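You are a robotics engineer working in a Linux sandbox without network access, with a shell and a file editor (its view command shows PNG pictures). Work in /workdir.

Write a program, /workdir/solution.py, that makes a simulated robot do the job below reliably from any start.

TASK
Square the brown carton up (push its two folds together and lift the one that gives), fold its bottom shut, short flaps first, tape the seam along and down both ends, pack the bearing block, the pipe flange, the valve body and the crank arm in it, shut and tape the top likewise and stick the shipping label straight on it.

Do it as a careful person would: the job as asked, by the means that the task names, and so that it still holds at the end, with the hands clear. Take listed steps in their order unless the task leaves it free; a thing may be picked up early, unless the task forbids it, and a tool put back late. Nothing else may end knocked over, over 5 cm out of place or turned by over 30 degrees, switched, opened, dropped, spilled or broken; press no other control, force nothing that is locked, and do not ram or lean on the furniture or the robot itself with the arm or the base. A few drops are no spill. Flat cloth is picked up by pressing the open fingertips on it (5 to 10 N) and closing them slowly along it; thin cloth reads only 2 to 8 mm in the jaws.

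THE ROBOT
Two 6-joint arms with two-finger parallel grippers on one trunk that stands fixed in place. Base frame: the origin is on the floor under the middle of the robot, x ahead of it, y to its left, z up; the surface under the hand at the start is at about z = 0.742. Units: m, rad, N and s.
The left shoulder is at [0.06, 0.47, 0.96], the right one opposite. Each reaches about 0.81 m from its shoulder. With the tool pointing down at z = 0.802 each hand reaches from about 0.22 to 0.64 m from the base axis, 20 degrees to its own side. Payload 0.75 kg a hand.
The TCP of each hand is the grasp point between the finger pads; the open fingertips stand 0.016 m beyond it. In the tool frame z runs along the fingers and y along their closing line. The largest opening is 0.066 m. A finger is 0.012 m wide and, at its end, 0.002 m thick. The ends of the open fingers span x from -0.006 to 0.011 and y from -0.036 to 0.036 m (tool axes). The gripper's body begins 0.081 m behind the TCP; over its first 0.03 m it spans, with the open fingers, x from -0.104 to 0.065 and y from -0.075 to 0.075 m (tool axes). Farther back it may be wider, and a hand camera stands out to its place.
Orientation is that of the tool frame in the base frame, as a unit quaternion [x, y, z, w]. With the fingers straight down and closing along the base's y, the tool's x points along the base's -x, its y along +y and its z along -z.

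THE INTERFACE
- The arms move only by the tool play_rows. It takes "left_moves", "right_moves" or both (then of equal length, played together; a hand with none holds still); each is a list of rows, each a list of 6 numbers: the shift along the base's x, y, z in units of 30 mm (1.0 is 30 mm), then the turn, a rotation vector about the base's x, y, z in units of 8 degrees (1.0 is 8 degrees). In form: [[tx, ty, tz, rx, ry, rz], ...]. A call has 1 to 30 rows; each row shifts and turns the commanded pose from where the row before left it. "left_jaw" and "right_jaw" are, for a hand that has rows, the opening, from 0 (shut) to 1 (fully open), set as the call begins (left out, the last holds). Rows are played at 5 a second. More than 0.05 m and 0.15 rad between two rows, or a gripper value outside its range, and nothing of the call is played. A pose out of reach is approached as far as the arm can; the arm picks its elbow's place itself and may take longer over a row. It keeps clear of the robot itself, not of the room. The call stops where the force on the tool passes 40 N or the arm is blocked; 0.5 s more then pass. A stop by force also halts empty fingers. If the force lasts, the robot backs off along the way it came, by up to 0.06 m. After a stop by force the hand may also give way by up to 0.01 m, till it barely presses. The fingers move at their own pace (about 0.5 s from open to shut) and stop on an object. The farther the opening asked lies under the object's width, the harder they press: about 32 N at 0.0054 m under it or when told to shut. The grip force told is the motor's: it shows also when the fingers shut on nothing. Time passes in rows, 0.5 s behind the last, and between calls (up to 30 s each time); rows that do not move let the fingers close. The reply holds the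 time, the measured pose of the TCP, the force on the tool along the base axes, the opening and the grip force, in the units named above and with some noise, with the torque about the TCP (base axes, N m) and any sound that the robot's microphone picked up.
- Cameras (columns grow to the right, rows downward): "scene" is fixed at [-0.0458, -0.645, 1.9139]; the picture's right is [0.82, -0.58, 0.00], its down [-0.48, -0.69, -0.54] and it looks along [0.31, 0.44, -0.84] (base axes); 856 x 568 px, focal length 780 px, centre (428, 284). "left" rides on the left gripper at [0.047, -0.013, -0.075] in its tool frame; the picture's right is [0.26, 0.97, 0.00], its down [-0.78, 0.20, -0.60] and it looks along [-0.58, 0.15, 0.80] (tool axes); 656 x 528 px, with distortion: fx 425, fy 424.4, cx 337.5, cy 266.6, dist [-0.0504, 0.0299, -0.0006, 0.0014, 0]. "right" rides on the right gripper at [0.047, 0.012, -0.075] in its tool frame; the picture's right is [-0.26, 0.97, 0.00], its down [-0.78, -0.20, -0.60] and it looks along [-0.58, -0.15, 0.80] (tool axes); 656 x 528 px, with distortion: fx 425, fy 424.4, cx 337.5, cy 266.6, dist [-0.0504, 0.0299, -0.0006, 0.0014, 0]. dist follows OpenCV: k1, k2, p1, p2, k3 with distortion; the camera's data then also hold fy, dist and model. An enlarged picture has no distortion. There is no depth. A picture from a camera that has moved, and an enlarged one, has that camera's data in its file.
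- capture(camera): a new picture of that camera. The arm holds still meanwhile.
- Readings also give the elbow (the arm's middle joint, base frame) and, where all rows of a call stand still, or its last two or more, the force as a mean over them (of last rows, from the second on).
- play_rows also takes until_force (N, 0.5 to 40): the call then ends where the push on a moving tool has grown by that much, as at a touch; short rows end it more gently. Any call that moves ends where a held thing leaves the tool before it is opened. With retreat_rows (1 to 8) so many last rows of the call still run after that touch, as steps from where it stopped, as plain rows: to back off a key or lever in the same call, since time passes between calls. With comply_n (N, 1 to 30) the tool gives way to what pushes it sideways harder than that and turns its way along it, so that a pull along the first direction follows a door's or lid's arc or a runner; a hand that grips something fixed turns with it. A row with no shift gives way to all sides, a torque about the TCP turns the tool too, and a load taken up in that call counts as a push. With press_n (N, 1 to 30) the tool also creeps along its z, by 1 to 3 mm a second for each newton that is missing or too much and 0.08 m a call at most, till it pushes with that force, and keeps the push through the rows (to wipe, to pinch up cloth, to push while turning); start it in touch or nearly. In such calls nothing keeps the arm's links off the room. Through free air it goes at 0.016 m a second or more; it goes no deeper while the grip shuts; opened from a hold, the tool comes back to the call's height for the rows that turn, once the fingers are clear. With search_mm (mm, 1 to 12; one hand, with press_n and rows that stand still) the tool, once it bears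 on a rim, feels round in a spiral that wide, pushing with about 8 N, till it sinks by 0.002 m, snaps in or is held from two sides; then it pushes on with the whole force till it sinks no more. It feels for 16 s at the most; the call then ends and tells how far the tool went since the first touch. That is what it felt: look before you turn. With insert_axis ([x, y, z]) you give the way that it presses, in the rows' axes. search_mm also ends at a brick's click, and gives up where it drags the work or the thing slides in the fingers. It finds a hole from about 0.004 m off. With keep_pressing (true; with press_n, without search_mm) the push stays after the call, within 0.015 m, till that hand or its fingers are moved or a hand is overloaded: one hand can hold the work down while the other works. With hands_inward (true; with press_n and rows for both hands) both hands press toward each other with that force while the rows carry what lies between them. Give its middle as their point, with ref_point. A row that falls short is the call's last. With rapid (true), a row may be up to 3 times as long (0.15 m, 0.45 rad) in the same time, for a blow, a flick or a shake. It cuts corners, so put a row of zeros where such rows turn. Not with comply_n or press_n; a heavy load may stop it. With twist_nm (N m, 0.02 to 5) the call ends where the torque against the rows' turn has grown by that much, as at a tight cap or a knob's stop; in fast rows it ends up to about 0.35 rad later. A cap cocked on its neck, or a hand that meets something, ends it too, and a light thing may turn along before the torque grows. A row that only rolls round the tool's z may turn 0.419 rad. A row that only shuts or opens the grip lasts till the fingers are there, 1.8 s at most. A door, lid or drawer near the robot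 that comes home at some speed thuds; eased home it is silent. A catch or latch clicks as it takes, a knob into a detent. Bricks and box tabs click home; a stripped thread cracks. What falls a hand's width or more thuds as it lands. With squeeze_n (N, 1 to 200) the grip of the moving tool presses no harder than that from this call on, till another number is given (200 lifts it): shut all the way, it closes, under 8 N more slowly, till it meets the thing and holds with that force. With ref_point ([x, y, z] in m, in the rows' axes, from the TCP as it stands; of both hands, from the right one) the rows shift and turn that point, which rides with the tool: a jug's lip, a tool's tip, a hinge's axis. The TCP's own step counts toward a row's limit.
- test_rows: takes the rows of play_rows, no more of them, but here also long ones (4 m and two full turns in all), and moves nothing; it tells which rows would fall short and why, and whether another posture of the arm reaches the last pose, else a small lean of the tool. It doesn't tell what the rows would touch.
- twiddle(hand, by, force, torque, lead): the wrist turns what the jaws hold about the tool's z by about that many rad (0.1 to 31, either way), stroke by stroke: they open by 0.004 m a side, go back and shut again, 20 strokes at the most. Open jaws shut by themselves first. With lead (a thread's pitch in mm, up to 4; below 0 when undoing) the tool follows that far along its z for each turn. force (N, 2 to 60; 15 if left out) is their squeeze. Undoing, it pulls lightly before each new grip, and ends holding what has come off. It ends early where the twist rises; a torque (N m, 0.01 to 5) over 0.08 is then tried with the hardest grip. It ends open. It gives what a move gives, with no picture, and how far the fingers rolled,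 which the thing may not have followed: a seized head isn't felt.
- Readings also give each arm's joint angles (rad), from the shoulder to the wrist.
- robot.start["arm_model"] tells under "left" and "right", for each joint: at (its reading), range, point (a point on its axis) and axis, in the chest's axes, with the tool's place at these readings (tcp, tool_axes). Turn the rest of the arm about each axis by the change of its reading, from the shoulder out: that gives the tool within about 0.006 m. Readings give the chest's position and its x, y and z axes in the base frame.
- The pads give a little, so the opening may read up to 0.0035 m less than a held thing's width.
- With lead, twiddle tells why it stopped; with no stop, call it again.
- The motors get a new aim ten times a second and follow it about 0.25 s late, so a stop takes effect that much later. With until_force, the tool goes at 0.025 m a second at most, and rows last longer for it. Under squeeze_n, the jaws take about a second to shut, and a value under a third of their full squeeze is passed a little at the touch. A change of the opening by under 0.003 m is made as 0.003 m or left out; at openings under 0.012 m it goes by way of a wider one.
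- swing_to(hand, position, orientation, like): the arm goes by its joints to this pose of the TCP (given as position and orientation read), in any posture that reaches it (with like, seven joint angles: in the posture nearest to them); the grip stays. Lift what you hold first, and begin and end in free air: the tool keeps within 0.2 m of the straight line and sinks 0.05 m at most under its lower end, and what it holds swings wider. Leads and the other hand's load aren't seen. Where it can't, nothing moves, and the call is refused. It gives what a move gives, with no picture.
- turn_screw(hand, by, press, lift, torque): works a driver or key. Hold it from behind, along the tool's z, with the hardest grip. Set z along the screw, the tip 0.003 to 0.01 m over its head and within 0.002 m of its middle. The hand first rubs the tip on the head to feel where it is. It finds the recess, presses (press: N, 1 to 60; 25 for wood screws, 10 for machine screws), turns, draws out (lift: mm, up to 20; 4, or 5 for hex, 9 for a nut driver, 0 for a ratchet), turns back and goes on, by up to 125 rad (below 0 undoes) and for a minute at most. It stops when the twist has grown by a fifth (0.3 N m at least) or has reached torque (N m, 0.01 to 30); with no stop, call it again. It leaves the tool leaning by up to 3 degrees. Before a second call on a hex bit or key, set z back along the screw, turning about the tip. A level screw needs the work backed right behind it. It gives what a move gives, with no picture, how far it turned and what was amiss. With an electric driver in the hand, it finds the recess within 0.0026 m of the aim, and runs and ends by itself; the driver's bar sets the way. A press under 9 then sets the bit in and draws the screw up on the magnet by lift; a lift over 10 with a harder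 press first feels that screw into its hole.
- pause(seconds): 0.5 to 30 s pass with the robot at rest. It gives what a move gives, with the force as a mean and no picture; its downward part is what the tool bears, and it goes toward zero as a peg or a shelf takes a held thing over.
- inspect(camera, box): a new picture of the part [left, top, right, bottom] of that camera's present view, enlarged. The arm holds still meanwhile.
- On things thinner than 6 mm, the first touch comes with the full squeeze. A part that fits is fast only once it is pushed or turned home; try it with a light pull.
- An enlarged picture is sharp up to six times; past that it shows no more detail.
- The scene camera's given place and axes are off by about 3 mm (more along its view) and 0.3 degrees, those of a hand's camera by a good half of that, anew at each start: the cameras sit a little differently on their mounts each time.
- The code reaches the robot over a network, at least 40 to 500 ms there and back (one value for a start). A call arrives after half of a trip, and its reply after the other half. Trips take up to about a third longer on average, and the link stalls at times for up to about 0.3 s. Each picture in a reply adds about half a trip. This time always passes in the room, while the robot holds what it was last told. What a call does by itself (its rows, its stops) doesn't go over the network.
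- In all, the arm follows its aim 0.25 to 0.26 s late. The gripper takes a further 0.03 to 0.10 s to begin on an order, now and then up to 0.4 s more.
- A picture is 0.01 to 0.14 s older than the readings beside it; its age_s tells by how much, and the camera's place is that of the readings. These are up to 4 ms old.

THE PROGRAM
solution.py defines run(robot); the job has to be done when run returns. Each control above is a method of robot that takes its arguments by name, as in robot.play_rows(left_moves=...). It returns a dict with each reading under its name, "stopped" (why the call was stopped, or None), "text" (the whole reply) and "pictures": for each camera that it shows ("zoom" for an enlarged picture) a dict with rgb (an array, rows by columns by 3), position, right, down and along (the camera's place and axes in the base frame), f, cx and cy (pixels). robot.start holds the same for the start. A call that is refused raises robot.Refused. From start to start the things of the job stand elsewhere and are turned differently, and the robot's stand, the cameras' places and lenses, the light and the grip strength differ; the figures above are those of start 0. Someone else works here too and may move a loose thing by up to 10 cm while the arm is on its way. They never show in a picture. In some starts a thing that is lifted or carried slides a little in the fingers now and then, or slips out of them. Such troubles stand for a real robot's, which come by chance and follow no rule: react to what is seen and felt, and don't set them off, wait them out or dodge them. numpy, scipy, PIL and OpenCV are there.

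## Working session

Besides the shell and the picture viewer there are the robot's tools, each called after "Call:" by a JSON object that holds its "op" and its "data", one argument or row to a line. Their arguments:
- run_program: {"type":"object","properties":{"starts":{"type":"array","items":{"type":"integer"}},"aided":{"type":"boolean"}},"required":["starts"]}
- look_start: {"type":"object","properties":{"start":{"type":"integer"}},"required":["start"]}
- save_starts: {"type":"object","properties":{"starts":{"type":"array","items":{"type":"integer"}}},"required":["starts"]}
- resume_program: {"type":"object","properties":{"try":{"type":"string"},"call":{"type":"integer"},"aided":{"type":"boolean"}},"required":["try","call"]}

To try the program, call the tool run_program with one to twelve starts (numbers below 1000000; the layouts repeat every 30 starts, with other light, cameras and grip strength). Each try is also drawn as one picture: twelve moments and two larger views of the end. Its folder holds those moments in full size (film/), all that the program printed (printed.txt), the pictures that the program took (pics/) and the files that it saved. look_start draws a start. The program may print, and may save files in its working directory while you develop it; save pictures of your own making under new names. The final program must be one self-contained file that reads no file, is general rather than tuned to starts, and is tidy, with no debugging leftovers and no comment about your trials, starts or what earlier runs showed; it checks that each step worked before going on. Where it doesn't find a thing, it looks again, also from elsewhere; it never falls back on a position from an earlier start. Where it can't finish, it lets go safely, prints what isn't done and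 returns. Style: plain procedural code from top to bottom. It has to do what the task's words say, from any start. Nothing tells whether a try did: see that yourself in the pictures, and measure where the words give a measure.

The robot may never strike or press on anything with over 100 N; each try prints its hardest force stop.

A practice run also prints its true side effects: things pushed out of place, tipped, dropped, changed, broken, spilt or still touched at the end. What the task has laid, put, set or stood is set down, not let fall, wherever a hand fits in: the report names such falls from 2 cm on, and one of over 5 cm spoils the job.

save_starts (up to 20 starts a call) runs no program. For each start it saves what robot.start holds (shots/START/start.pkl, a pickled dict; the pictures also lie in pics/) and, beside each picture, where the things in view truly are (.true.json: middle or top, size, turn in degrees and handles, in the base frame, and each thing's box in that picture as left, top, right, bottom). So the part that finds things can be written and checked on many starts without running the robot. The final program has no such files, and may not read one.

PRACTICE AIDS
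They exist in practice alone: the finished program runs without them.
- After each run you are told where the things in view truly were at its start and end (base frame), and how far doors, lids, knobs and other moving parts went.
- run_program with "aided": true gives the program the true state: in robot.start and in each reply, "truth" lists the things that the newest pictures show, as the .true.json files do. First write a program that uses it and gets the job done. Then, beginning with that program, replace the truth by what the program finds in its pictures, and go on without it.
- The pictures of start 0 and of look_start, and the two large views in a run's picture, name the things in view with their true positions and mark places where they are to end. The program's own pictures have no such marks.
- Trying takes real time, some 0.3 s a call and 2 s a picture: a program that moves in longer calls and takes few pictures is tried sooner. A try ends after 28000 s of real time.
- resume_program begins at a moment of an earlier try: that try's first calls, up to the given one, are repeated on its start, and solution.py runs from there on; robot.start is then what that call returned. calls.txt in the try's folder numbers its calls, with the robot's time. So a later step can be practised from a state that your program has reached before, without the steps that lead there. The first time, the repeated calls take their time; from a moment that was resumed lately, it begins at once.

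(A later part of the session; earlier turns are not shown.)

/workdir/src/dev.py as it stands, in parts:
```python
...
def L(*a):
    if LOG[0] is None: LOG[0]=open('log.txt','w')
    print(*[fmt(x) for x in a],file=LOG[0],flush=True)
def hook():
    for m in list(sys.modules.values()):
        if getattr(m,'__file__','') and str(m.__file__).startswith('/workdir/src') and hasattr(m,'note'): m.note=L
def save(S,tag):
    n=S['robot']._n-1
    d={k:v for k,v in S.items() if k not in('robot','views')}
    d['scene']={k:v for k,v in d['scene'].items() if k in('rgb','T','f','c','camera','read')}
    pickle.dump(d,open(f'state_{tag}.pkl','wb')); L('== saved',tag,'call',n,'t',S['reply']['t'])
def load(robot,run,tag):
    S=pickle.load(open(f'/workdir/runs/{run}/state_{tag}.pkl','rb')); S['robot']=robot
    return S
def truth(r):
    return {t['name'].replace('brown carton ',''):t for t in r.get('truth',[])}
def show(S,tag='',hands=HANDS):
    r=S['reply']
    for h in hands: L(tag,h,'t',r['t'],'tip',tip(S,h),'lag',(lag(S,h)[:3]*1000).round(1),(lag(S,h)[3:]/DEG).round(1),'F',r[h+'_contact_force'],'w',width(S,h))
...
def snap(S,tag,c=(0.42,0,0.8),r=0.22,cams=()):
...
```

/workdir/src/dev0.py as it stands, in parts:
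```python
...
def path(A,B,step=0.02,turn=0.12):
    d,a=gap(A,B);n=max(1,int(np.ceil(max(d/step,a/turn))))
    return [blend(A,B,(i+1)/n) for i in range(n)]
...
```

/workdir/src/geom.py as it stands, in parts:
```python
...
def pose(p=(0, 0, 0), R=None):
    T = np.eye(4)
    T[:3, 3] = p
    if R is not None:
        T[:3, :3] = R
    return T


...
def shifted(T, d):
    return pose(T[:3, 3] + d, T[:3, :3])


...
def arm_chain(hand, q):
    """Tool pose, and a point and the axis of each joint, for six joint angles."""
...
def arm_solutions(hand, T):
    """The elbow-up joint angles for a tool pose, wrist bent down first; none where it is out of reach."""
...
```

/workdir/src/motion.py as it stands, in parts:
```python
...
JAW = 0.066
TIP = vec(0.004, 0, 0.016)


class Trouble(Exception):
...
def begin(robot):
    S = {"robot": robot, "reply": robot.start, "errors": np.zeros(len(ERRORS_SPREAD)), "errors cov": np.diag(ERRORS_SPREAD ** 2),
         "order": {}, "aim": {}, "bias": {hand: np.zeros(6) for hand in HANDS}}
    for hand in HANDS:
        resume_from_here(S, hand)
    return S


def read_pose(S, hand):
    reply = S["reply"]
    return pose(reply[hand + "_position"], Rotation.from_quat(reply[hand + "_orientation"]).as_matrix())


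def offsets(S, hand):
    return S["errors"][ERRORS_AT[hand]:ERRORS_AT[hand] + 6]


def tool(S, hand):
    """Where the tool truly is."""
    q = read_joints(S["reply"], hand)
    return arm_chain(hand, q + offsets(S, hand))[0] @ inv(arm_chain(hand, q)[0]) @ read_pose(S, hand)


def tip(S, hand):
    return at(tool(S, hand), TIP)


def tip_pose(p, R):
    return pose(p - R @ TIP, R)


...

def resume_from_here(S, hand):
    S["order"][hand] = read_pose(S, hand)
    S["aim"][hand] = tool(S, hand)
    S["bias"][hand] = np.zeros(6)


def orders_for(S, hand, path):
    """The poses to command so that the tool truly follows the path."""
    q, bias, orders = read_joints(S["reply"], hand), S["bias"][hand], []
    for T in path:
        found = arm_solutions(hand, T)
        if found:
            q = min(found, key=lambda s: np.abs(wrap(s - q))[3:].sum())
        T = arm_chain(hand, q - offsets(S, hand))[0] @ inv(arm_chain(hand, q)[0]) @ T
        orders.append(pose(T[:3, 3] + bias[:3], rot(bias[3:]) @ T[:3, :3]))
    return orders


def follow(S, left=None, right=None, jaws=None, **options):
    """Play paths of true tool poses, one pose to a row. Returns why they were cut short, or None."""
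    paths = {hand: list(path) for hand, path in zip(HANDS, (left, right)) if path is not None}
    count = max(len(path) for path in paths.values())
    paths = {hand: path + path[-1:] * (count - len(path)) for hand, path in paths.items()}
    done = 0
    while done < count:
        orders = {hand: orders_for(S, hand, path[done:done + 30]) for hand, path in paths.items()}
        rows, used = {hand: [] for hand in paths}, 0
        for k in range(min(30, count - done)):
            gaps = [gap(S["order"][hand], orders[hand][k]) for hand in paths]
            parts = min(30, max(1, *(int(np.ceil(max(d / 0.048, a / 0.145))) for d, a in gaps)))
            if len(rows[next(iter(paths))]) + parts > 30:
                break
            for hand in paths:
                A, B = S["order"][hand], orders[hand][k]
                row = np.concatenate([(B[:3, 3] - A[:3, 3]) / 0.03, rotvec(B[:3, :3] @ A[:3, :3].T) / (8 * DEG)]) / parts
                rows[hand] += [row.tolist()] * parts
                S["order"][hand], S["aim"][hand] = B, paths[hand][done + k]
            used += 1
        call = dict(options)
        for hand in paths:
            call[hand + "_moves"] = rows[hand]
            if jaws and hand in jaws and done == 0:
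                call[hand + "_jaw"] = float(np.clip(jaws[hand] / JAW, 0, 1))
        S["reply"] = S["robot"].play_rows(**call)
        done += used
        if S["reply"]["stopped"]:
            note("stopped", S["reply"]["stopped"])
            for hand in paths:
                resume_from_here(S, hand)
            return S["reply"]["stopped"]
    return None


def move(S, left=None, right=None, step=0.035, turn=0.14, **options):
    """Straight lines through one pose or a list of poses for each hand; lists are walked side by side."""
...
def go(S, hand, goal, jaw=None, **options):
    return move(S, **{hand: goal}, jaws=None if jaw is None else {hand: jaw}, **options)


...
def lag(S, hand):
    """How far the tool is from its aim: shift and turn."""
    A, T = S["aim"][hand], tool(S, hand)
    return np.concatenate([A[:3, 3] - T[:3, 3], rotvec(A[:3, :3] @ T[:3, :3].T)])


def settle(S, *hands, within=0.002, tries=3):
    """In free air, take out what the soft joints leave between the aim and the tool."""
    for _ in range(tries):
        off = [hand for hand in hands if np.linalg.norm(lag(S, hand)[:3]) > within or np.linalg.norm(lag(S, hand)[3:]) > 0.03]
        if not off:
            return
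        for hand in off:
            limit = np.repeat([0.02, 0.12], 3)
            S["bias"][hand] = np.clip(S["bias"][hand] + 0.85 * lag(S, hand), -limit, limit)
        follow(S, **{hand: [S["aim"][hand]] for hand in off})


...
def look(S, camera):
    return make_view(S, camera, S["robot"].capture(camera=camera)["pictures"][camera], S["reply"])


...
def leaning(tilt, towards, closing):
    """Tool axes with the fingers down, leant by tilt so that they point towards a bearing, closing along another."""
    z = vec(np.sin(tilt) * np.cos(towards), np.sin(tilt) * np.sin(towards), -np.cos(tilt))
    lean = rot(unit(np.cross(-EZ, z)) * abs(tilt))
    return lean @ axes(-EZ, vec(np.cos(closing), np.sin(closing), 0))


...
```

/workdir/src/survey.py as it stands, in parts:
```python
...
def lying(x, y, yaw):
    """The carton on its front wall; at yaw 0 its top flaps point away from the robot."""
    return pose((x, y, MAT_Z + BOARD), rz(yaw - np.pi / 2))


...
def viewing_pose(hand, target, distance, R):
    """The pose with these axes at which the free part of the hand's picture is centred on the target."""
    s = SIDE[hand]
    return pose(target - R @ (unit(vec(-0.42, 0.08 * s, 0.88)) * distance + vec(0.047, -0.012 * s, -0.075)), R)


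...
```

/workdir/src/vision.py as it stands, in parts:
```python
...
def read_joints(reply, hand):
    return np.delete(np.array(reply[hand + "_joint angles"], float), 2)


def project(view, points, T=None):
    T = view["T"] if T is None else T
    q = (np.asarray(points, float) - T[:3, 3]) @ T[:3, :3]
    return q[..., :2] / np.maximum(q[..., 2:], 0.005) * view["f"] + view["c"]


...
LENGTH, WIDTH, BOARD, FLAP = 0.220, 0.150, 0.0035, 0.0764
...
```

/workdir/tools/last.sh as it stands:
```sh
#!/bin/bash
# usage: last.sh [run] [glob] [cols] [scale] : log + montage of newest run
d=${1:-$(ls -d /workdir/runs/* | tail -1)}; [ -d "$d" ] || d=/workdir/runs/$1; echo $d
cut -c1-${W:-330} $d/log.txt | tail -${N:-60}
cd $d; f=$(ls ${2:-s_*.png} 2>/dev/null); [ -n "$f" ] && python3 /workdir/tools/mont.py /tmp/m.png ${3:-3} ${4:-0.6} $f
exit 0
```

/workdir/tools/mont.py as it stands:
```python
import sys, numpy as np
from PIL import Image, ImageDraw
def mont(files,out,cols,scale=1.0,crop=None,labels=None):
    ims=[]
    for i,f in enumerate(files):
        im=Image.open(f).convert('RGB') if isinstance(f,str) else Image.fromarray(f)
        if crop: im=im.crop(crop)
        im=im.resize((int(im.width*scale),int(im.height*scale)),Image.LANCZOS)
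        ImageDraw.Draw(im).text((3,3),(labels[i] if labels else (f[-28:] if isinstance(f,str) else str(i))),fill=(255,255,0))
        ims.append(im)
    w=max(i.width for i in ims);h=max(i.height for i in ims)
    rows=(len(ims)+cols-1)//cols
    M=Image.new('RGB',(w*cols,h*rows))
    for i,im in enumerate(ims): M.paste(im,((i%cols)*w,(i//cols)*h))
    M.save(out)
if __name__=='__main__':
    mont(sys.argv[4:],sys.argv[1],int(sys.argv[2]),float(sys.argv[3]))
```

```bash
cd /workdir && python3 - <<'EOF'
s=open('src/motion.py').read()
a=s.index("def resume_from_here");b=s.index("def follow")
s=s[:a]+'''def resume_from_here(S, hand):
    S["order"][hand] = read_pose(S, hand)
    S["aim"][hand] = tool(S, hand)
    S["joints"][hand] = read_joints(S["reply"], hand) + offsets(S, hand)
    S["heading"][hand] = np.zeros(6)


def joints_for(hand, T, near):
    found = arm_solutions(hand, T)
    return min(found, key=lambda q: np.abs(q - near)[3:].sum()) if found else near


def orders_for(S, hand, path):
    """The poses to command so that the tool truly follows the path: each joint is led by its friction."""
    q, heading, orders = S["joints"][hand], S["heading"][hand], []
    for T in path:
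        q, before = joints_for(hand, T, q), q
        heading = np.clip(heading + (q - before) / (0.25 * STICKING), -1, 1)
        led = q - offsets(S, hand) + STICKING * heading + S["bias"][hand]
        orders.append((arm_chain(hand, led)[0] @ inv(arm_chain(hand, q)[0]) @ T, q, heading))
    return orders


'''+s[b:]
s=s.replace('''gaps = [gap(S["order"][hand], orders[hand][k]) for hand in paths]''','''gaps = [gap(S["order"][hand], orders[hand][k][0]) for hand in paths]''')
s=s.replace('''A, B = S["order"][hand], orders[hand][k]
''','''A, (B, S["joints"][hand], S["heading"][hand]) = S["order"][hand], orders[hand][k]
''')
s=s.replace('''"order": {}, "aim": {}, "bias"''','''"order": {}, "aim": {}, "joints": {}, "heading": {}, "bias"''')
s=s.replace("TIP = vec(0.004, 0, 0.016)\n","TIP = vec(0.004, 0, 0.016)\nSTICKING = vec(0.27, 0.68, 0.58, 0.12, 0.10, 0.25) * DEG\n")
a=s.index("        for hand in off:\n");b=s.index("        follow(S, **{hand: [S[\"aim\"][hand]] for hand in off})")
s=s[:a]+'''        for hand in off:
            miss = joints_for(hand, tool(S, hand), S["joints"][hand]) - S["joints"][hand]
            S["heading"][hand] = np.where(np.abs(miss) > 0.1 * DEG, -np.sign(miss), S["heading"][hand])
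            S["bias"][hand] = np.clip(S["bias"][hand] - 0.9 * miss * (np.abs(miss) > 0.1 * DEG), -3 * DEG, 3 * DEG)
'''+s[b:]
open('src/motion.py','w').write(s)
s=open('src/dev.py').read()
s=s.replace("S['robot']=robot\n","S['robot']=robot\n    if 'joints' not in S:\n        S['joints']={h:read_joints(S['reply'],h)+offsets(S,h) for h in HANDS};S['heading']={h:np.zeros(6) for h in HANDS}\n")
open('src/dev.py','w').write(s)
EOF
cat > solution.py <<'EOF'
import sys; sys.path.insert(0,'/workdir/src')
from survey import *
from dev import *
hook()
def run(robot):
    S=load(robot,'008_start8','cal')
    x=S['flat'];C=lying(*x);yaw=x[2]
    RL=leaning(5*DEG,yaw-np.pi/2,yaw)
    def RR(t): return leaning(t*DEG,yaw+np.pi/2,yaw+np.pi/2)
    LOW=vec(0.004,-0.033,0.016)
    def PL(u,z): return tip_pose(at(C,(u,0,z-BOARD)),RL)
    def PR(u,z,t): return pose(at(C,(u,0,z-BOARD))-RR(t)@LOW,RR(t))
    def sh(tag):
        r=S['reply'];L(tag,'low',at(inv(C),at(tool(S,'right'),LOW))+vec(0,0,BOARD),(lag(S,'right')[:3]*1000).round(0),(lag(S,'right')[3:]/DEG).round(1),r['right_contact_force'],'left',at(inv(C),tip(S,'left'))+vec(0,0,BOARD),(lag(S,'left')[:3]*1000).round(0),r['left_contact_force'])
    move(S,PL(-0.122,0.08),PR(0.272,0.08,25),jaws={'left':0.05,'right':0.066});sh('high')
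    move(S,PL(-0.122,0.015),PR(0.272,0.015,25));sh('hover');settle(S,'left','right');sh('hover')
    move(S,PL(-0.122,-0.012),PR(0.272,0.0045,25),step=0.006);sh('down')
    go(S,'right',PR(0.248,0.0045,25),step=0.005);sh('touch')
    go(S,'right',PR(0.238,0.02,25),step=0.005);sh('lift');snap(S,'lift',cams=['right'])
    go(S,'right',PR(0.236,0.05,10),step=0.005);sh('lift');snap(S,'lift',cams=['right'])
    for k in range(1,9):
        u=0.236-0.012*k
        go(S,'right',PR(u,0.05+0.002*k,10),step=0.005);sh(k);rr=snap(S,'sq')
        if truth(rr).get('left wall',truth(rr).get('right wall'))['now']>10: break
    save(S,'up')
EOF
```

```text
(no output)
```

Call:
{"op": "resume_program", "data": {
  "try": "008_start8",
  "call": 41,
  "aided": true
}}

```text
start 8: the program ran to its end; ended at 81 s after 28 calls; force stops 0; side effects: ct box right is still touched; ct box left is still touched; picture: runs/013_start8/film.png
truly, at the start (base frame, m): brown carton middle [0.447, 0.015, 0.744], turned -75.0 degrees; bearing block middle [0.4, 0.297, 0.754], turned 110.0 degrees; brown carton inside top [0.404, 0.003, 0.82], turned -75.0 degrees; pipe flange middle [0.323, -0.298, 0.757], turned 79.0 degrees; valve body middle [0.474, 0.313, 0.757], turned -98.0 degrees; crank arm middle [0.445, -0.506, 0.752], turned -4.0 degrees; shipping label middle [0.586, 0.265, 0.815], turned -107.0 degrees; brown carton back bottom flap middle [0.4, -0.153, 0.753], turned to 0.0 degrees (shut 90.0, open 0.0); brown carton front bottom flap middle [0.361, -0.008, 0.744], turned to 0.0 degrees (shut 90.0, open 0.0); brown carton left wall middle [0.438, 0.049, 0.75], turned to 2.0 degrees (shut 90.0, open 0.0); brown carton left bottom flap middle [0.356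, 0.027, 0.75], turned to 0.0 degrees (shut 90.0, open 0.0); brown carton back wall middle [0.485, -0.13, 0.753], turned to 178.0 degrees (shut 90.0, open 0.0); brown carton left top flap middle [0.52, 0.07, 0.75], turned to 0.0 degrees (shut 90.0, open 0.0); label feeder middle [0.611, 0.258, 0.777], turned -107.0 degrees; brown carton front top flap middle [0.533, 0.037, 0.744], turned to 0.0 degrees (shut 90.0, open 0.0); brown carton back top flap middle [0.571, -0.107, 0.753], turned to 0.0 degrees (shut 90.0, open 0.0)
truly, at the end (base frame, m): brown carton middle [0.457, 0.033, 0.763], turned -71.0 degrees; bearing block middle [0.4, 0.297, 0.754], turned 110.0 degrees; brown carton inside top [0.41, 0.031, 0.838], turned -71.0 degrees; pipe flange middle [0.323, -0.298, 0.757], turned 79.0 degrees; valve body middle [0.474, 0.313, 0.757], turned -98.0 degrees; crank arm middle [0.445, -0.506, 0.752], turned -4.0 degrees; shipping label middle [0.586, 0.265, 0.815], turned -107.0 degrees; brown carton left wall middle [0.445, 0.067, 0.763], turned to 2.0 degrees (shut 90.0, open 0.0); brown carton back wall middle [0.504, -0.105, 0.798], turned to 178.0 degrees (shut 90.0, open 0.0); brown carton left bottom flap middle [0.365, 0.039, 0.763], turned to 0.0 degrees (shut 90.0, open 0.0); brown carton back top flap middle [0.588, -0.076, 0.798], turned to 0.0 degrees (shut 90.0, open 0.0); brown carton left top flap middle [0.525, 0.094, 0.763], turned to 0.0 degrees (shut 90.0, open 0.0); brown carton back bottom flap middle [0.42, -0.134, 0.798], turned to 0.0 degrees (shut 90.0, open 0.0); brown carton front bottom flap middle [0.373, 0.004, 0.763], turned to 0.0 degrees (shut 90.0, open 0.0); brown carton front top flap middle [0.541, 0.062, 0.763], turned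 to -0.0 degrees (shut 90.0, open 0.0); red tape gun middle [0.541, -0.382, 0.769], turned 8.0 degrees
truly, parts that move: brown carton back bottom flap turns from 90 (shut) to 0 (open) degrees: 0 at the start, 0 to 0 on the way, 0 at the end; brown carton front bottom flap turns from 90 (shut) to 0 (open) degrees: 0 at the start, 0 to 0 on the way, 0 at the end; brown carton left wall turns from 90 (shut) to 0 (open) degrees: 2 at the start, 2 to 2 on the way, 2 at the end; brown carton left bottom flap turns from 90 (shut) to 0 (open) degrees: 0 at the start, 0 to 0 on the way, 0 at the end; brown carton back wall turns from 90 (shut) to 0 (open) degrees: 178 at the start, 178 to 178 on the way, 178 at the end; brown carton left top flap turns from 90 (shut) to 0 (open) degrees: 0 at the start, 0 to 0 on the way, 0 at the end; brown carton front top flap turns from 90 (shut) to 0 (open) degrees: 0 at the start, 0 to 0 on the way, -0 at the end; brown carton back top flap turns from 90 (shut) to 0 (open) degrees: 0 at the start, 0 to 0 on the way, 0 at the end
```

```bash
cd /workdir && W=200 tools/last.sh "" "s_*.png" 4 0.4
```

```text
/workdir/runs/013_start8
high low [0.2707, -0.0068, 0.0775] [6.0, 1.0, 2.0] [-0.4, -1.2, 0.7] [-11.5, -4.0, 1.5] left [-0.1247, -0.0037, 0.0775] [4.0, -2.0, 3.0] [-7.7, 6.8, 0.7]
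hover low [0.2711, -0.007, 0.0129] [6.0, 1.0, 2.0] [-0.2, -1.2, 0.4] [2.8, 0.5, 2.9] left [-0.1272, -0.0056, 0.0116] [6.0, -3.0, 3.0] [1.9, -0.9, 2.0]
hover low [0.2713, 0.0009, 0.014] [-1.0, -1.0, 1.0] [-0.4, 0.2, 0.2] [-10.6, -4.3, 2.5] left [-0.123, -0.0005, 0.0134] [1.0, -1.0, 2.0] [9.0, -7.8, -4.5]
down low [0.2712, 0.0023, 0.0048] [-2.0, -1.0, -0.0] [-0.3, 0.4, 0.1] [-5.8, -2.2, 3.6] left [-0.1223, -0.0018, -0.0003] [2.0, 0.0, -12.0] [-9.7, 11.0, 23.8]
touch low [0.252, 0.0007, 0.0026] [-2.0, 4.0, 2.0] [-0.3, 0.0, 0.3] [-11.5, -6.2, 3.2] left [-0.1222, -0.0017, -0.0003] [2.0, 0.0, -12.0] [-9.4, 9.0, 22.7]
lift low [0.2515, 0.0017, 0.0142] [-6.0, 12.0, 6.0] [0.3, -0.1, 1.2] [-1.3, -4.3, -6.4] left [-0.1223, -0.0016, -0.0003] [2.0, -0.0, -12.0] [-10.6, 10.0, 23.8]
lift carton [0.446, 0.02, 0.747] -75.0 2 {'lw': 2.0, 'kw': 178.0, 'lbf': 0.0, 'ltf': 0.0, 'ktf': 0.0, 'kbf': 0.0, 'fbf': 0.0, 'ftf': 0.0}
lift low [0.2509, 0.0036, 0.0455] [-8.0, 13.0, 5.0] [0.2, 0.1, 1.3] [-1.7, -6.5, -4.7] left [-0.1223, -0.0016, -0.0003] [2.0, -0.0, -12.0] [-10.2, 9.4, 23.8]
lift carton [0.446, 0.021, 0.757] -75.0 7 {'lw': 2.0, 'kw': 178.0, 'rtf': -0.0, 'lbf': 0.0, 'ltf': 0.0, 'ktf': 0.0, 'kbf': 0.0, 'fbf': 0.0, 'ftf': -0.0}
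1 low [0.2503, 0.0051, 0.0487] [-12.0, 24.0, 4.0] [0.7, 0.4, 1.7] [-8.9, -13.8, 1.8] left [-0.1223, -0.0016, -0.0003] [2.0, -0.0, -12.0] [-11.1, 10.5, 24.4]
sq carton [0.447, 0.021, 0.757] -74.0 7 {'lw': 2.0, 'kw': 178.0, 'lbf': 0.0, 'ltf': 0.0, 'ktf': 0.0, 'kbf': 0.0, 'fbf': 0.0, 'ftf': -0.0}
2 low [0.2505, 0.0091, 0.0508] [-20.0, 34.0, 4.0] [1.1, 0.7, 2.8] [-10.7, -16.7, 1.2] left [-0.1223, -0.0016, -0.0003] [2.0, -0.0, -12.0] [-10.2, 9.4, 23.6]
sq carton [0.448, 0.021, 0.758] -74.0 7 {'lw': 2.0, 'kw': 178.0, 'lbf': 0.0, 'ltf': 0.0, 'ktf': 0.0, 'kbf': 0.0, 'fbf': 0.0, 'ftf': -0.0}
3 low [0.2506, 0.013, 0.0526] [-27.0, 45.0, 4.0] [1.6, 0.9, 3.8] [-10.8, -19.8, 2.5] left [-0.1224, -0.0015, -0.0003] [2.0, -0.0, -12.0] [-10.1, 10.3, 24.4]
sq carton [0.449, 0.021, 0.759] -73.0 8 {'lw': 2.0, 'kw': 178.0, 'lbf': 0.0, 'ktf': 0.0, 'ltf': 0.0, 'kbf': 0.0, 'fbf': 0.0, 'ftf': -0.0}
4 low [0.2506, 0.017, 0.0545] [-35.0, 55.0, 5.0] [1.9, 1.1, 4.8] [-10.8, -24.0, 2.5] left [-0.1224, -0.0015, -0.0003] [2.0, -0.0, -12.0] [-10.7, 9.9, 23.7]
sq carton [0.451, 0.021, 0.759] -72.0 8 {'lw': 2.0, 'kw': 178.0, 'ktf': 0.0, 'lbf': 0.0, 'ltf': 0.0, 'kbf': 0.0, 'fbf': 0.0, 'ftf': -0.0}
5 low [0.2502, 0.0214, 0.0569] [-42.0, 65.0, 4.0] [2.4, 1.5, 5.6] [-9.4, -24.9, 2.4] left [-0.1224, -0.0015, -0.0004] [2.0, -0.0, -12.0] [-9.2, 10.0, 23.1]
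sq carton [0.452, 0.021, 0.76] -72.0 8 {'lw': 2.0, 'kw': 178.0, 'ktf': 0.0, 'lbf': 0.0, 'ltf': 0.0, 'kbf': 0.0, 'fbf': 0.0, 'ftf': -0.0}
stopped stopped in row 3 (right hand): the arm was blocked (hand on something outside); the commanded pose is now the measured one
6 low [0.251, 0.0236, 0.0582] [0.0, 0.0, 0.0] [0.0, 0.0, 0.0] [6.6, 3.9, 0.0] left [-0.1227, -0.0023, -0.0] [2.0, -0.0, -12.0] [-0.9, 0.5, 2.1]
sq carton [0.452, 0.021, 0.76] -71.0 9 {'lw': 2.0, 'kw': 178.0, 'ktf': 0.0, 'lbf': 0.0, 'ltf': 0.0, 'kbf': 0.0, 'fbf': 0.0, 'ftf': -0.0}
stopped stopped in row 20 (right hand): the arm was blocked (hand on something outside); the commanded pose is now the measured one
7 low [0.2455, 0.0312, 0.065] [0.0, 0.0, 0.0] [0.0, 0.0, 0.0] [8.5, 3.6, 0.7] left [-0.1272, 0.0001, -0.0001] [1.0, -5.0, -12.0] [-0.1, 0.3, 2.7]
sq carton [0.455, 0.027, 0.762] -71.0 10 {'lw': 2.0, 'kw': 178.0, 'ktf': 0.0, 'lbf': 0.0, 'ltf': 0.0, 'kbf': 0.0, 'fbf': 0.0, 'ftf': -0.0}
stopped stopped in row 21 (right hand): the arm was blocked (hand on something outside); the commanded pose is now the measured one
8 low [0.2395, 0.0328, 0.0682] [0.0, 0.0, 0.0] [0.0, 0.0, 0.0] [5.8, 0.7, -0.1] left [-0.1325, 0.0037, -0.0001] [-1.0, -11.0, -12.0] [0.2, 2.0, 2.0]
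sq carton [0.457, 0.033, 0.763] -71.0 10 {'lw': 2.0, 'kw': 178.0, 'lbf': 0.0, 'ktf': 0.0, 'ltf': 0.0, 'kbf': 0.0, 'fbf': 0.0, 'ftf': -0.0}
== saved up call 28 t 80.9
```

```bash
cd /workdir && python3 - <<'EOF'
s=open('src/motion.py').read()
s=s.replace('''        led = q - offsets(S, hand) + STICKING * heading + S["bias"][hand]
        orders.append((arm_chain(hand, led)[0] @ inv(arm_chain(hand, q)[0]) @ T, q, heading))
''','''        model, points, dirs = arm_chain(hand, q)
        push = blend_push(S, hand, (len(orders) + 1) / len(path))
        led = q - offsets(S, hand) + STICKING * heading + S["bias"][hand] + np.cross(dirs, at(T, TIP) - points) @ push / STIFFNESS
        orders.append((arm_chain(hand, led)[0] @ inv(model) @ T, q, heading))
''')
s=s.replace('''def orders_for(''','''def blend_push(S, hand, share):
    return S["pushing"][hand] + share * (S["push"][hand] - S["pushing"][hand])


def orders_for(''')
s=s.replace("STICKING = ","STIFFNESS = vec(48, 200, 200, 70, 37, 10)\nSTICKING = ")
s=s.replace('''    S["heading"][hand] = np.zeros(6)
''','''    S["heading"][hand] = np.zeros(6)
    S["push"][hand] = S["pushing"][hand] = np.zeros(3)
''')
s=s.replace('''"heading": {}, "bias"''','''"heading": {}, "push": {}, "pushing": {}, "bias"''')
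s=s.replace('''        done += used
''','''        done += used
        S["pushing"].update({hand: S["push"][hand] for hand in paths})
''')
s=s.replace('''            for hand in paths:
                resume_from_here(S, hand)''','''            for hand in HANDS:
                resume_from_here(S, hand)''')
open('src/motion.py','w').write(s)
s=open('src/dev.py').read()
s=s.replace("    return S\ndef truth","    for k in('push','pushing'): S.setdefault(k,{h:np.zeros(3) for h in HANDS})\n    return S\ndef truth")
open('src/dev.py','w').write(s)
EOF
cat > solution.py <<'EOF'
import sys; sys.path.insert(0,'/workdir/src')
from survey import *
from dev import *
hook()
def run(robot):
    S=load(robot,'008_start8','cal')
    x=S['flat'];C=lying(*x);yaw=x[2];U=C[:3,0]
    def RL(t): return leaning(t*DEG,yaw-np.pi/2,yaw+np.pi/2)
    def RR(t): return leaning(t*DEG,yaw+np.pi/2,yaw+np.pi/2)
    LOW=vec(0.004,0.033,0.016)
    def PL(u,z,t): return pose(at(C,(u,0,z-BOARD))-RL(t)@LOW,RL(t))
    def PR(u,z,t): return tip_pose(at(C,(u,0,z-BOARD)),RR(t))
    def sh(tag):
        r=S['reply'];L(tag,'R',((at(inv(C),tip(S,'right'))+vec(0,0,BOARD))*1000).round(0),(lag(S,'right')[3:]/DEG).round(1),(r['right_contact_force']@C[:3,:3]).round(0),'L',((at(inv(C),at(tool(S,'left'),LOW))+vec(0,0,BOARD))*1000).round(0),(r['left_contact_force']@C[:3,:3]).round(0))
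    move(S,PL(-0.117,0.08,22),PR(0.272,0.08,10),jaws={'left':0.066,'right':0.0})
    move(S,PL(-0.117,0.012,22),PR(0.272,0.012,10));settle(S,'left','right');sh('hover')
    move(S,PL(-0.117,0,22),PR(0.272,0.004,10),step=0.006);sh('down')
    S['push']['left']=-12*EZ; go(S,'left',[S['aim']['left']]*2);sh('press')
    go(S,'right',PR(0.257,0.004,10),step=0.005);sh('touch')
    S['push']['right']=-6*U;go(S,'right',[S['aim']['right']]*3);sh('push');snap(S,'lift',cams=HANDS)
    go(S,'right',PR(0.257,0.016,10),step=0.003);sh('lift');snap(S,'lift')
    for k in (9,12,15,18):
        S['push']['right']=-k*U;go(S,'right',[S['aim']['right']]*3);sh(k);rr=snap(S,'sq')
        if truth(rr).get('left wall',truth(rr).get('right wall'))['now']>5: break
    go(S,'right',PR(0.25,0.04,10),step=0.003);sh('lift');snap(S,'lift',cams=HANDS)
    save(S,'up')
EOF
```

```text
(no output)
```

Call:
{"op": "resume_program", "data": {
  "try": "008_start8",
  "call": 41,
  "aided": true
}}

```text
start 8: the program ran to its end; ended at 72 s after 26 calls; force stops 0; side effects: ct box is still touched; picture: runs/014_start8/film.png
truly, at the start (base frame, m): brown carton middle [0.447, 0.015, 0.744], turned -75.0 degrees; bearing block middle [0.4, 0.297, 0.754], turned 110.0 degrees; brown carton inside top [0.404, 0.003, 0.82], turned -75.0 degrees; pipe flange middle [0.323, -0.298, 0.757], turned 79.0 degrees; valve body middle [0.474, 0.313, 0.757], turned -98.0 degrees; crank arm middle [0.445, -0.506, 0.752], turned -4.0 degrees; shipping label middle [0.586, 0.265, 0.815], turned -107.0 degrees; brown carton back bottom flap middle [0.4, -0.153, 0.753], turned to 0.0 degrees (shut 90.0, open 0.0); brown carton front bottom flap middle [0.361, -0.008, 0.744], turned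 to 0.0 degrees (shut 90.0, open 0.0); brown carton left wall middle [0.438, 0.049, 0.75], turned to 2.0 degrees (shut 90.0, open 0.0); brown carton left bottom flap middle [0.356, 0.027, 0.75], turned to 0.0 degrees (shut 90.0, open 0.0); brown carton back wall middle [0.485, -0.13, 0.753], turned to 178.0 degrees (shut 90.0, open 0.0); brown carton left top flap middle [0.52, 0.07, 0.75], turned to 0.0 degrees (shut 90.0, open 0.0); label feeder middle [0.611, 0.258, 0.777], turned -107.0 degrees; brown carton front top flap middle [0.533, 0.037, 0.744], turned to 0.0 degrees (shut 90.0, open 0.0); brown carton back top flap middle [0.571, -0.107, 0.753], turned to 0.0 degrees (shut 90.0, open 0.0)
truly, at the end (base frame, m): brown carton middle [0.445, 0.021, 0.744], turned -75.0 degrees; brown carton inside top [0.402, 0.01, 0.82], turned -75.0 degrees; pipe flange middle [0.323, -0.298, 0.757], turned 79.0 degrees; crank arm middle [0.445, -0.506, 0.752], turned -4.0 degrees; shipping label middle [0.586, 0.265, 0.815], turned -107.0 degrees; brown carton back wall middle [0.485, -0.123, 0.753], turned to 178.0 degrees (shut 90.0, open 0.0); brown carton left wall middle [0.436, 0.055, 0.75], turned to 2.0 degrees (shut 90.0, open 0.0); brown carton back bottom flap middle [0.399, -0.147, 0.753], turned to 0.0 degrees (shut 90.0, open 0.0); brown carton left top flap middle [0.518, 0.077, 0.75], turned to 0.0 degrees (shut 90.0, open 0.0); brown carton left bottom flap middle [0.354, 0.033, 0.75], turned to 0.0 degrees (shut 90.0, open 0.0); brown carton back top flap middle [0.57, -0.1, 0.753], turned to 0.0 degrees (shut 90.0, open 0.0); brown carton front top flap middle [0.531, 0.045, 0.744], turned to 0.0 degrees (shut 90.0, open 0.0); brown carton front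 bottom flap middle [0.36, -0.002, 0.744], turned to 0.0 degrees (shut 90.0, open 0.0); label feeder middle [0.611, 0.258, 0.777], turned -107.0 degrees; red tape gun middle [0.541, -0.382, 0.769], turned 8.0 degrees; leaflet middle [0.863, -0.191, 0.873], turned -90.0 degrees
truly, parts that move: brown carton back bottom flap turns from 90 (shut) to 0 (open) degrees: 0 at the start, 0 to 0 on the way, 0 at the end; brown carton front bottom flap turns from 90 (shut) to 0 (open) degrees: 0 at the start, 0 to 0 on the way, 0 at the end; brown carton left wall turns from 90 (shut) to 0 (open) degrees: 2 at the start, 2 to 2 on the way, 2 at the end; brown carton left bottom flap turns from 90 (shut) to 0 (open) degrees: 0 at the start, 0 to 0 on the way, 0 at the end; brown carton back wall turns from 90 (shut) to 0 (open) degrees: 178 at the start, 178 to 178 on the way, 178 at the end; brown carton left top flap turns from 90 (shut) to 0 (open) degrees: 0 at the start, 0 to 0 on the way, 0 at the end; brown carton front top flap turns from 90 (shut) to 0 (open) degrees: 0 at the start, 0 to 0 on the way, 0 at the end; brown carton back top flap turns from 90 (shut) to 0 (open) degrees: 0 at the start, 0 to 0 on the way, 0 at the end
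```

```bash
cd /workdir && W=150 tools/last.sh "" "s_*.png" 4 0.4
```

```text
/workdir/runs/014_start8
hover R [272.0, -1.0, 10.0] [0.0, -0.1, -0.4] [-1.0, 14.0, -6.0] L [-116.0, 2.0, 14.0] [-2.0, -1.0, -4.0]
down R [273.0, -3.0, 3.0] [0.1, 0.0, -0.1] [-0.0, -5.0, 2.0] L [-113.0, 4.0, 4.0] [-2.0, -2.0, 3.0]
press R [272.0, -4.0, 2.0] [0.1, -0.2, -0.1] [0.0, -5.0, 2.0] L [-115.0, 2.0, -0.0] [5.0, 3.0, 16.0]
touch R [261.0, 1.0, 3.0] [-0.0, 0.0, 0.1] [2.0, -8.0, 2.0] L [-115.0, 2.0, -0.0] [4.0, 3.0, 15.0]
push R [257.0, 1.0, 3.0] [0.2, 0.3, -0.0] [10.0, -7.0, 4.0] L [-115.0, 2.0, -0.0] [3.0, 3.0, 14.0]
lift carton [0.445, 0.019, 0.744] -75.0 0 {'lw': 2.0, 'ltf': 0.0, 'lbf': 0.0, 'kw': 178.0, 'ftf': 0.0, 'fbf': 0.0, 'ktf': 0.0, 'kbf': 0.0}
lift R [257.0, -0.0, 13.0] [0.4, -0.1, -0.3] [9.0, -1.0, -5.0] L [-115.0, 2.0, -0.0] [1.0, 1.0, 14.0]
lift carton [0.445, 0.02, 0.747] -75.0 1 {'lw': 2.0, 'rw': 2.0, 'ltf': 0.0, 'lbf': 0.0, 'kw': 178.0, 'ftf': 0.0, 'fbf': 0.0, 'ktf': 0.0}
9 R [256.0, 0.0, 15.0] [0.3, 0.3, -0.4] [13.0, 6.0, -6.0] L [-116.0, 2.0, -0.0] [-3.0, -1.0, 15.0]
sq carton [0.445, 0.02, 0.747] -75.0 2 {'lw': 2.0, 'rw': 2.0, 'ltf': 0.0, 'lbf': 0.0, 'kw': 178.0, 'ftf': 0.0, 'fbf': 0.0, 'ktf': 0.0}
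12 R [255.0, 1.0, 15.0] [0.5, 0.5, -0.4] [18.0, 2.0, -4.0] L [-116.0, 2.0, -0.0] [1.0, 2.0, 16.0]
sq carton [0.445, 0.021, 0.747] -75.0 2 {'lw': 2.0, 'rw': 2.0, 'ltf': 0.0, 'lbf': 0.0, 'kw': 178.0, 'ftf': 0.0, 'fbf': 0.0, 'ktf': 0.0, 'kbf': 0.0}
stopped stopped in row 3 (right hand): the arm was blocked (hand on something outside); the commanded pose is now the measured one
15 R [255.0, 1.0, 15.0] [0.0, 0.0, 0.0] [0.0, 5.0, 1.0] L [-117.0, 2.0, 0.0] [-2.0, -0.0, 4.0]
sq carton [0.445, 0.021, 0.744] -75.0 0 {'lw': 2.0, 'rw': 2.0, 'ltf': 0.0, 'lbf': 0.0, 'kw': 178.0, 'ftf': 0.0, 'fbf': 0.0, 'ktf': 0.0}
18 R [158.0, -25.0, 19.0] [-1.5, 0.1, -9.3] [3.0, -6.0, -1.0] L [-117.0, 2.0, 0.0] [-0.0, -0.0, 1.0]
sq carton [0.445, 0.021, 0.744] -75.0 0 {'kw': 178.0, 'rw': 2.0, 'lw': 2.0, 'kbf': 0.0, 'ltf': 0.0, 'lbf': 0.0, 'ktf': 0.0, 'ftf': 0.0, 'fbf': 0.0}
lift R [150.0, -24.0, 44.0] [-1.8, 0.2, -9.1] [0.0, -1.0, -7.0] L [-117.0, 2.0, 0.0] [-0.0, -1.0, 2.0]
lift carton [0.445, 0.021, 0.744] -75.0 0 {'kw': 178.0, 'lw': 2.0, 'rw': 2.0, 'kbf': 0.0, 'ltf': 0.0, 'lbf': 0.0, 'ktf': 0.0, 'ftf': 0.0, 'fbf': 0.0}
== saved up call 26 t 71.5
```

```bash
cd /workdir/runs/014_start8 && python3 ../../tools/mont.py /tmp/m.png 2 1.0 s_001_lift_left.png s_001_lift_right.png
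```

```text
(no output)
```

View /tmp/m.png

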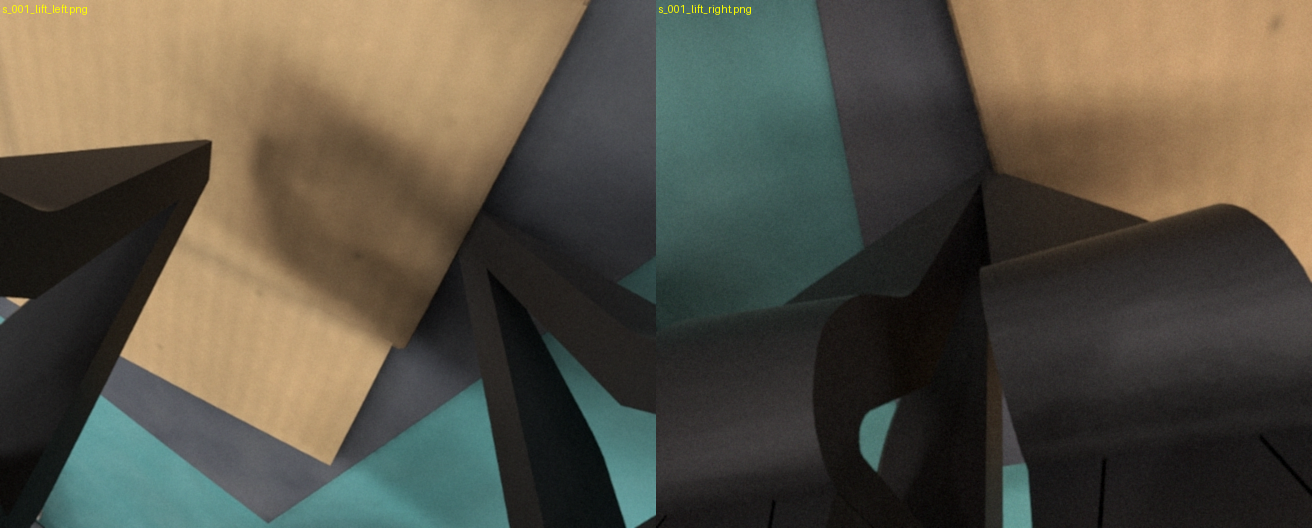

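```bash
cd /workdir && cat > solution.py <<'EOF'
import sys; sys.path.insert(0,'/workdir/src')
from survey import *
from dev import *
hook()
def zoom(S,hand,p,name,half=55):
    v=look(S,hand); u=project(v,p)
    box=[int(u[0]-half),int(u[1]-half*0.8),int(u[0]+half),int(u[1]+half*0.8)]
    try: cv2.imwrite(name,S['robot'].inspect(camera=hand,box=box)['pictures']['zoom']['rgb'][...,::-1])
    except Exception as e: L(e,u)
def run(robot):
    S=load(robot,'008_start8','cal')
    x=S['flat'];C=lying(*x);yaw=x[2];U=C[:3,0]
    pl,pr=at(C,(-0.11,-0.05,0)),at(C,(0.26,-0.05,0.005))
    move(S,shifted(viewing_pose('left',pl,0.15,leaning(35*DEG,yaw-70*DEG,yaw+20*DEG)),(0,0,0.02)),shifted(viewing_pose('right',pr,0.15,leaning(35*DEG,yaw+50*DEG,yaw+140*DEG)),(0,0,0.04)))
    show(S);zoom(S,'left',pl,'z_l.png');zoom(S,'right',pr,'z_r.png')
    def RL(t): return leaning(t*DEG,yaw-np.pi/2,yaw+np.pi/2)
    def RR(t): return leaning(t*DEG,yaw+np.pi/2,yaw+np.pi/2)
    LOW=vec(0.004,0.033,0.016)
    def PL(u,z,t): return pose(at(C,(u,0,z-BOARD))-RL(t)@LOW,RL(t))
    def PR(u,z,t): return tip_pose(at(C,(u,0,z-BOARD)),RR(t))
    def sh(tag):
        r=S['reply'];L(tag,'R',((at(inv(C),tip(S,'right'))+vec(0,0,BOARD))*1000).round(0),(lag(S,'right')[3:]/DEG).round(1),(r['right_contact_force']@C[:3,:3]).round(0),'L',((at(inv(C),at(tool(S,'left'),LOW))+vec(0,0,BOARD))*1000).round(0),(r['left_contact_force']@C[:3,:3]).round(0))
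    move(S,PL(-0.117,0.08,22),PR(0.272,0.08,0),jaws={'left':0.066,'right':0.0})
    move(S,PL(-0.117,0.012,22),PR(0.272,0.012,0));settle(S,'left','right');sh('hover')
    move(S,PL(-0.117,0,22),PR(0.272,0.004,0),step=0.006);sh('down')
    S['push']['left']=-20*EZ; go(S,'left',[S['aim']['left']]*2);sh('press')
    go(S,'right',PR(0.257,0.004,0),step=0.005);sh('touch')
    S['push']['right']=-10*U;go(S,'right',[S['aim']['right']]*3);sh('push')
    go(S,'right',PR(0.257,0.012,0),step=0.003);sh('lift');snap(S,'lift')
    save(S,'lift')
    for k in (15,20,25,30):
        r=S['reply']=robot.play_rows(right_moves=[[0,0,0,0,0,0]]*15,press_n=k,insert_axis=(-U).tolist(),keep_pressing=True);sh(k);L(r['stopped'],r['text'][:200].split('left_pos')[0]);rr=snap(S,'sq')
        if truth(rr).get('left wall',truth(rr).get('right wall'))['now']>5: break
EOF
```

```text
(no output)
```

Call:
{"op": "resume_program", "data": {
  "try": "008_start8",
  "call": 41,
  "aided": true
}}

```text
start 8: the program ran to its end; ended at 79 s after 23 calls; force stops 0; side effects: none; picture: runs/015_start8/film.png
truly, at the start (base frame, m): brown carton middle [0.447, 0.015, 0.744], turned -75.0 degrees; bearing block middle [0.4, 0.297, 0.754], turned 110.0 degrees; brown carton inside top [0.404, 0.003, 0.82], turned -75.0 degrees; pipe flange middle [0.323, -0.298, 0.757], turned 79.0 degrees; valve body middle [0.474, 0.313, 0.757], turned -98.0 degrees; crank arm middle [0.445, -0.506, 0.752], turned -4.0 degrees; shipping label middle [0.586, 0.265, 0.815], turned -107.0 degrees; brown carton back bottom flap middle [0.4, -0.153, 0.753], turned to 0.0 degrees (shut 90.0, open 0.0); brown carton front bottom flap middle [0.361, -0.008, 0.744], turned to 0.0 degrees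 (shut 90.0, open 0.0); brown carton left wall middle [0.438, 0.049, 0.75], turned to 2.0 degrees (shut 90.0, open 0.0); brown carton left bottom flap middle [0.356, 0.027, 0.75], turned to 0.0 degrees (shut 90.0, open 0.0); brown carton back wall middle [0.485, -0.13, 0.753], turned to 178.0 degrees (shut 90.0, open 0.0); brown carton left top flap middle [0.52, 0.07, 0.75], turned to 0.0 degrees (shut 90.0, open 0.0); label feeder middle [0.611, 0.258, 0.777], turned -107.0 degrees; brown carton front top flap middle [0.533, 0.037, 0.744], turned to 0.0 degrees (shut 90.0, open 0.0); brown carton back top flap middle [0.571, -0.107, 0.753], turned to 0.0 degrees (shut 90.0, open 0.0)
truly, at the end (base frame, m): brown carton middle [0.447, 0.024, 0.744], turned -73.0 degrees; brown carton inside top [0.405, 0.011, 0.82], turned -73.0 degrees; pipe flange middle [0.323, -0.298, 0.757], turned 79.0 degrees; crank arm middle [0.445, -0.506, 0.752], turned -4.0 degrees; shipping label middle [0.586, 0.265, 0.815], turned -107.0 degrees; brown carton left wall middle [0.437, 0.058, 0.75], turned to 2.0 degrees (shut 90.0, open 0.0); brown carton back wall middle [0.491, -0.119, 0.753], turned to 178.0 degrees (shut 90.0, open 0.0); brown carton left top flap middle [0.518, 0.082, 0.75], turned to 0.0 degrees (shut 90.0, open 0.0); brown carton front top flap middle [0.532, 0.05, 0.744], turned to 0.0 degrees (shut 90.0, open 0.0); brown carton left bottom flap middle [0.356, 0.033, 0.75], turned to 0.0 degrees (shut 90.0, open 0.0); brown carton front bottom flap middle [0.362, -0.002, 0.744], turned to 0.0 degrees (shut 90.0, open 0.0); brown carton back top flap middle [0.576, -0.094, 0.753], turned to 0.0 degrees (shut 90.0, open 0.0); brown carton back bottom flap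 middle [0.406, -0.145, 0.753], turned to 0.0 degrees (shut 90.0, open 0.0); label feeder middle [0.611, 0.258, 0.777], turned -107.0 degrees; red tape gun middle [0.541, -0.382, 0.769], turned 8.0 degrees; leaflet middle [0.863, -0.191, 0.873], turned -90.0 degrees
truly, parts that move: brown carton back bottom flap turns from 90 (shut) to 0 (open) degrees: 0 at the start, 0 to 0 on the way, 0 at the end; brown carton front bottom flap turns from 90 (shut) to 0 (open) degrees: 0 at the start, 0 to 0 on the way, 0 at the end; brown carton left wall turns from 90 (shut) to 0 (open) degrees: 2 at the start, 2 to 2 on the way, 2 at the end; brown carton left bottom flap turns from 90 (shut) to 0 (open) degrees: 0 at the start, 0 to 0 on the way, 0 at the end; brown carton back wall turns from 90 (shut) to 0 (open) degrees: 178 at the start, 178 to 178 on the way, 178 at the end; brown carton left top flap turns from 90 (shut) to 0 (open) degrees: 0 at the start, 0 to 0 on the way, 0 at the end; brown carton front top flap turns from 90 (shut) to 0 (open) degrees: 0 at the start, 0 to 0 on the way, 0 at the end; brown carton back top flap turns from 90 (shut) to 0 (open) degrees: 0 at the start, 0 to 0 on the way, 0 at the end
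```

```bash
cd /workdir && W=150 tools/last.sh "" "z_*.png" 2 0.8
```

```text
/workdir/runs/015_start8
 left t 53.6 tip [0.3465, 0.1422, 0.7882] lag [3.5, -2.3, 0.9] [-0.5, -0.6, 1.0] F [-3.8, 4.5, 3.8] w 0.0661
 right t 53.6 tip [0.4464, -0.2894, 0.8152] lag [4.8, -1.6, -1.0] [-0.7, -1.7, -0.7] F [-7.6, -0.7, 3.4] w 0.0661
hover R [272.0, 1.0, 12.0] [-0.2, 0.1, -0.3] [1.0, -8.0, 2.0] L [-118.0, -1.0, 11.0] [3.0, 0.0, 3.0]
down R [272.0, 2.0, 4.0] [-0.1, 0.1, -0.3] [2.0, -10.0, 3.0] L [-118.0, -1.0, 0.0] [1.0, -1.0, 6.0]
press R [272.0, 2.0, 4.0] [-0.1, 0.1, -0.3] [1.0, -10.0, 3.0] L [-119.0, -1.0, -0.0] [3.0, 0.0, 26.0]
touch R [261.0, 2.0, 3.0] [-0.1, 0.1, -0.1] [4.0, -12.0, 2.0] L [-119.0, -1.0, -0.0] [3.0, 1.0, 27.0]
push R [255.0, 3.0, 3.0] [0.3, 0.5, -0.8] [17.0, -13.0, 4.0] L [-119.0, -1.0, -0.0] [2.0, 0.0, 28.0]
lift R [255.0, 2.0, 7.0] [0.3, 0.2, -0.8] [16.0, 1.0, -6.0] L [-119.0, -1.0, -0.0] [1.0, -0.0, 28.0]
lift carton [0.444, 0.023, 0.745] -75.0 1 {'lw': 2.0, 'rw': 2.0, 'ltf': 0.0, 'lbf': 0.0, 'kw': 178.0, 'rbf': -0.0, 'ftf': 0.0, 'fbf': 0.0, 'ktf': 0.0}
== saved lift call 15 t 65.6
15 R [255.0, 12.0, 17.0] [0.4, 1.7, 0.4] [-1.0, 5.0, -1.0] L [-119.0, -1.0, -0.0] [-3.0, -0.0, 5.0]
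stopped in row 13 (right hand): the arm was blocked (hand on something outside); the commanded pose is now the measured one t: 68.9

sq carton [0.447, 0.024, 0.744] -73.0 0 {'lw': 2.0, 'rw': 2.0, 'ltf': 0.0, 'lbf': 0.0, 'kw': 178.0, 'ftf': 0.0, 'rbf': -0.0, 'fbf': 0.0, 'ktf': 0.0}
20 R [177.0, 11.0, 19.0] [0.3, 2.0, 0.6] [6.0, -14.0, 2.0] L [-119.0, -1.0, 0.0] [2.0, 0.0, 0.0]
None t: 72.7

sq carton [0.447, 0.024, 0.744] -73.0 0 {'rw': 2.0, 'kw': 178.0, 'lw': 2.0, 'ktf': 0.0, 'rbf': -0.0, 'ltf': 0.0, 'lbf': 0.0, 'kbf': 0.0, 'ftf': 0.0}
25 R [92.0, 12.0, 18.0] [0.3, 2.3, 0.9] [10.0, -17.0, 3.0] L [-119.0, -1.0, 0.0] [2.0, 0.0, 0.0]
None t: 76.5

sq carton [0.447, 0.024, 0.744] -73.0 0 {'kw': 178.0, 'lw': 2.0, 'rw': 2.0, 'ktf': 0.0, 'ltf': 0.0, 'lbf': 0.0, 'kbf': 0.0, 'ftf': 0.0, 'rbf': -0.0}
30 R [48.0, 13.0, 17.0] [0.3, 2.6, 1.5] [4.0, -6.0, 2.0] L [-119.0, -1.0, 0.0] [1.0, 1.0, 1.0]
None t: 79.0

sq carton [0.447, 0.024, 0.744] -73.0 0 {'lw': 2.0, 'kw': 178.0, 'ltf': 0.0, 'ftf': 0.0, 'lbf': 0.0, 'fbf': 0.0, 'ktf': 0.0, 'rw': 2.0, 'kbf': 0.0}
```

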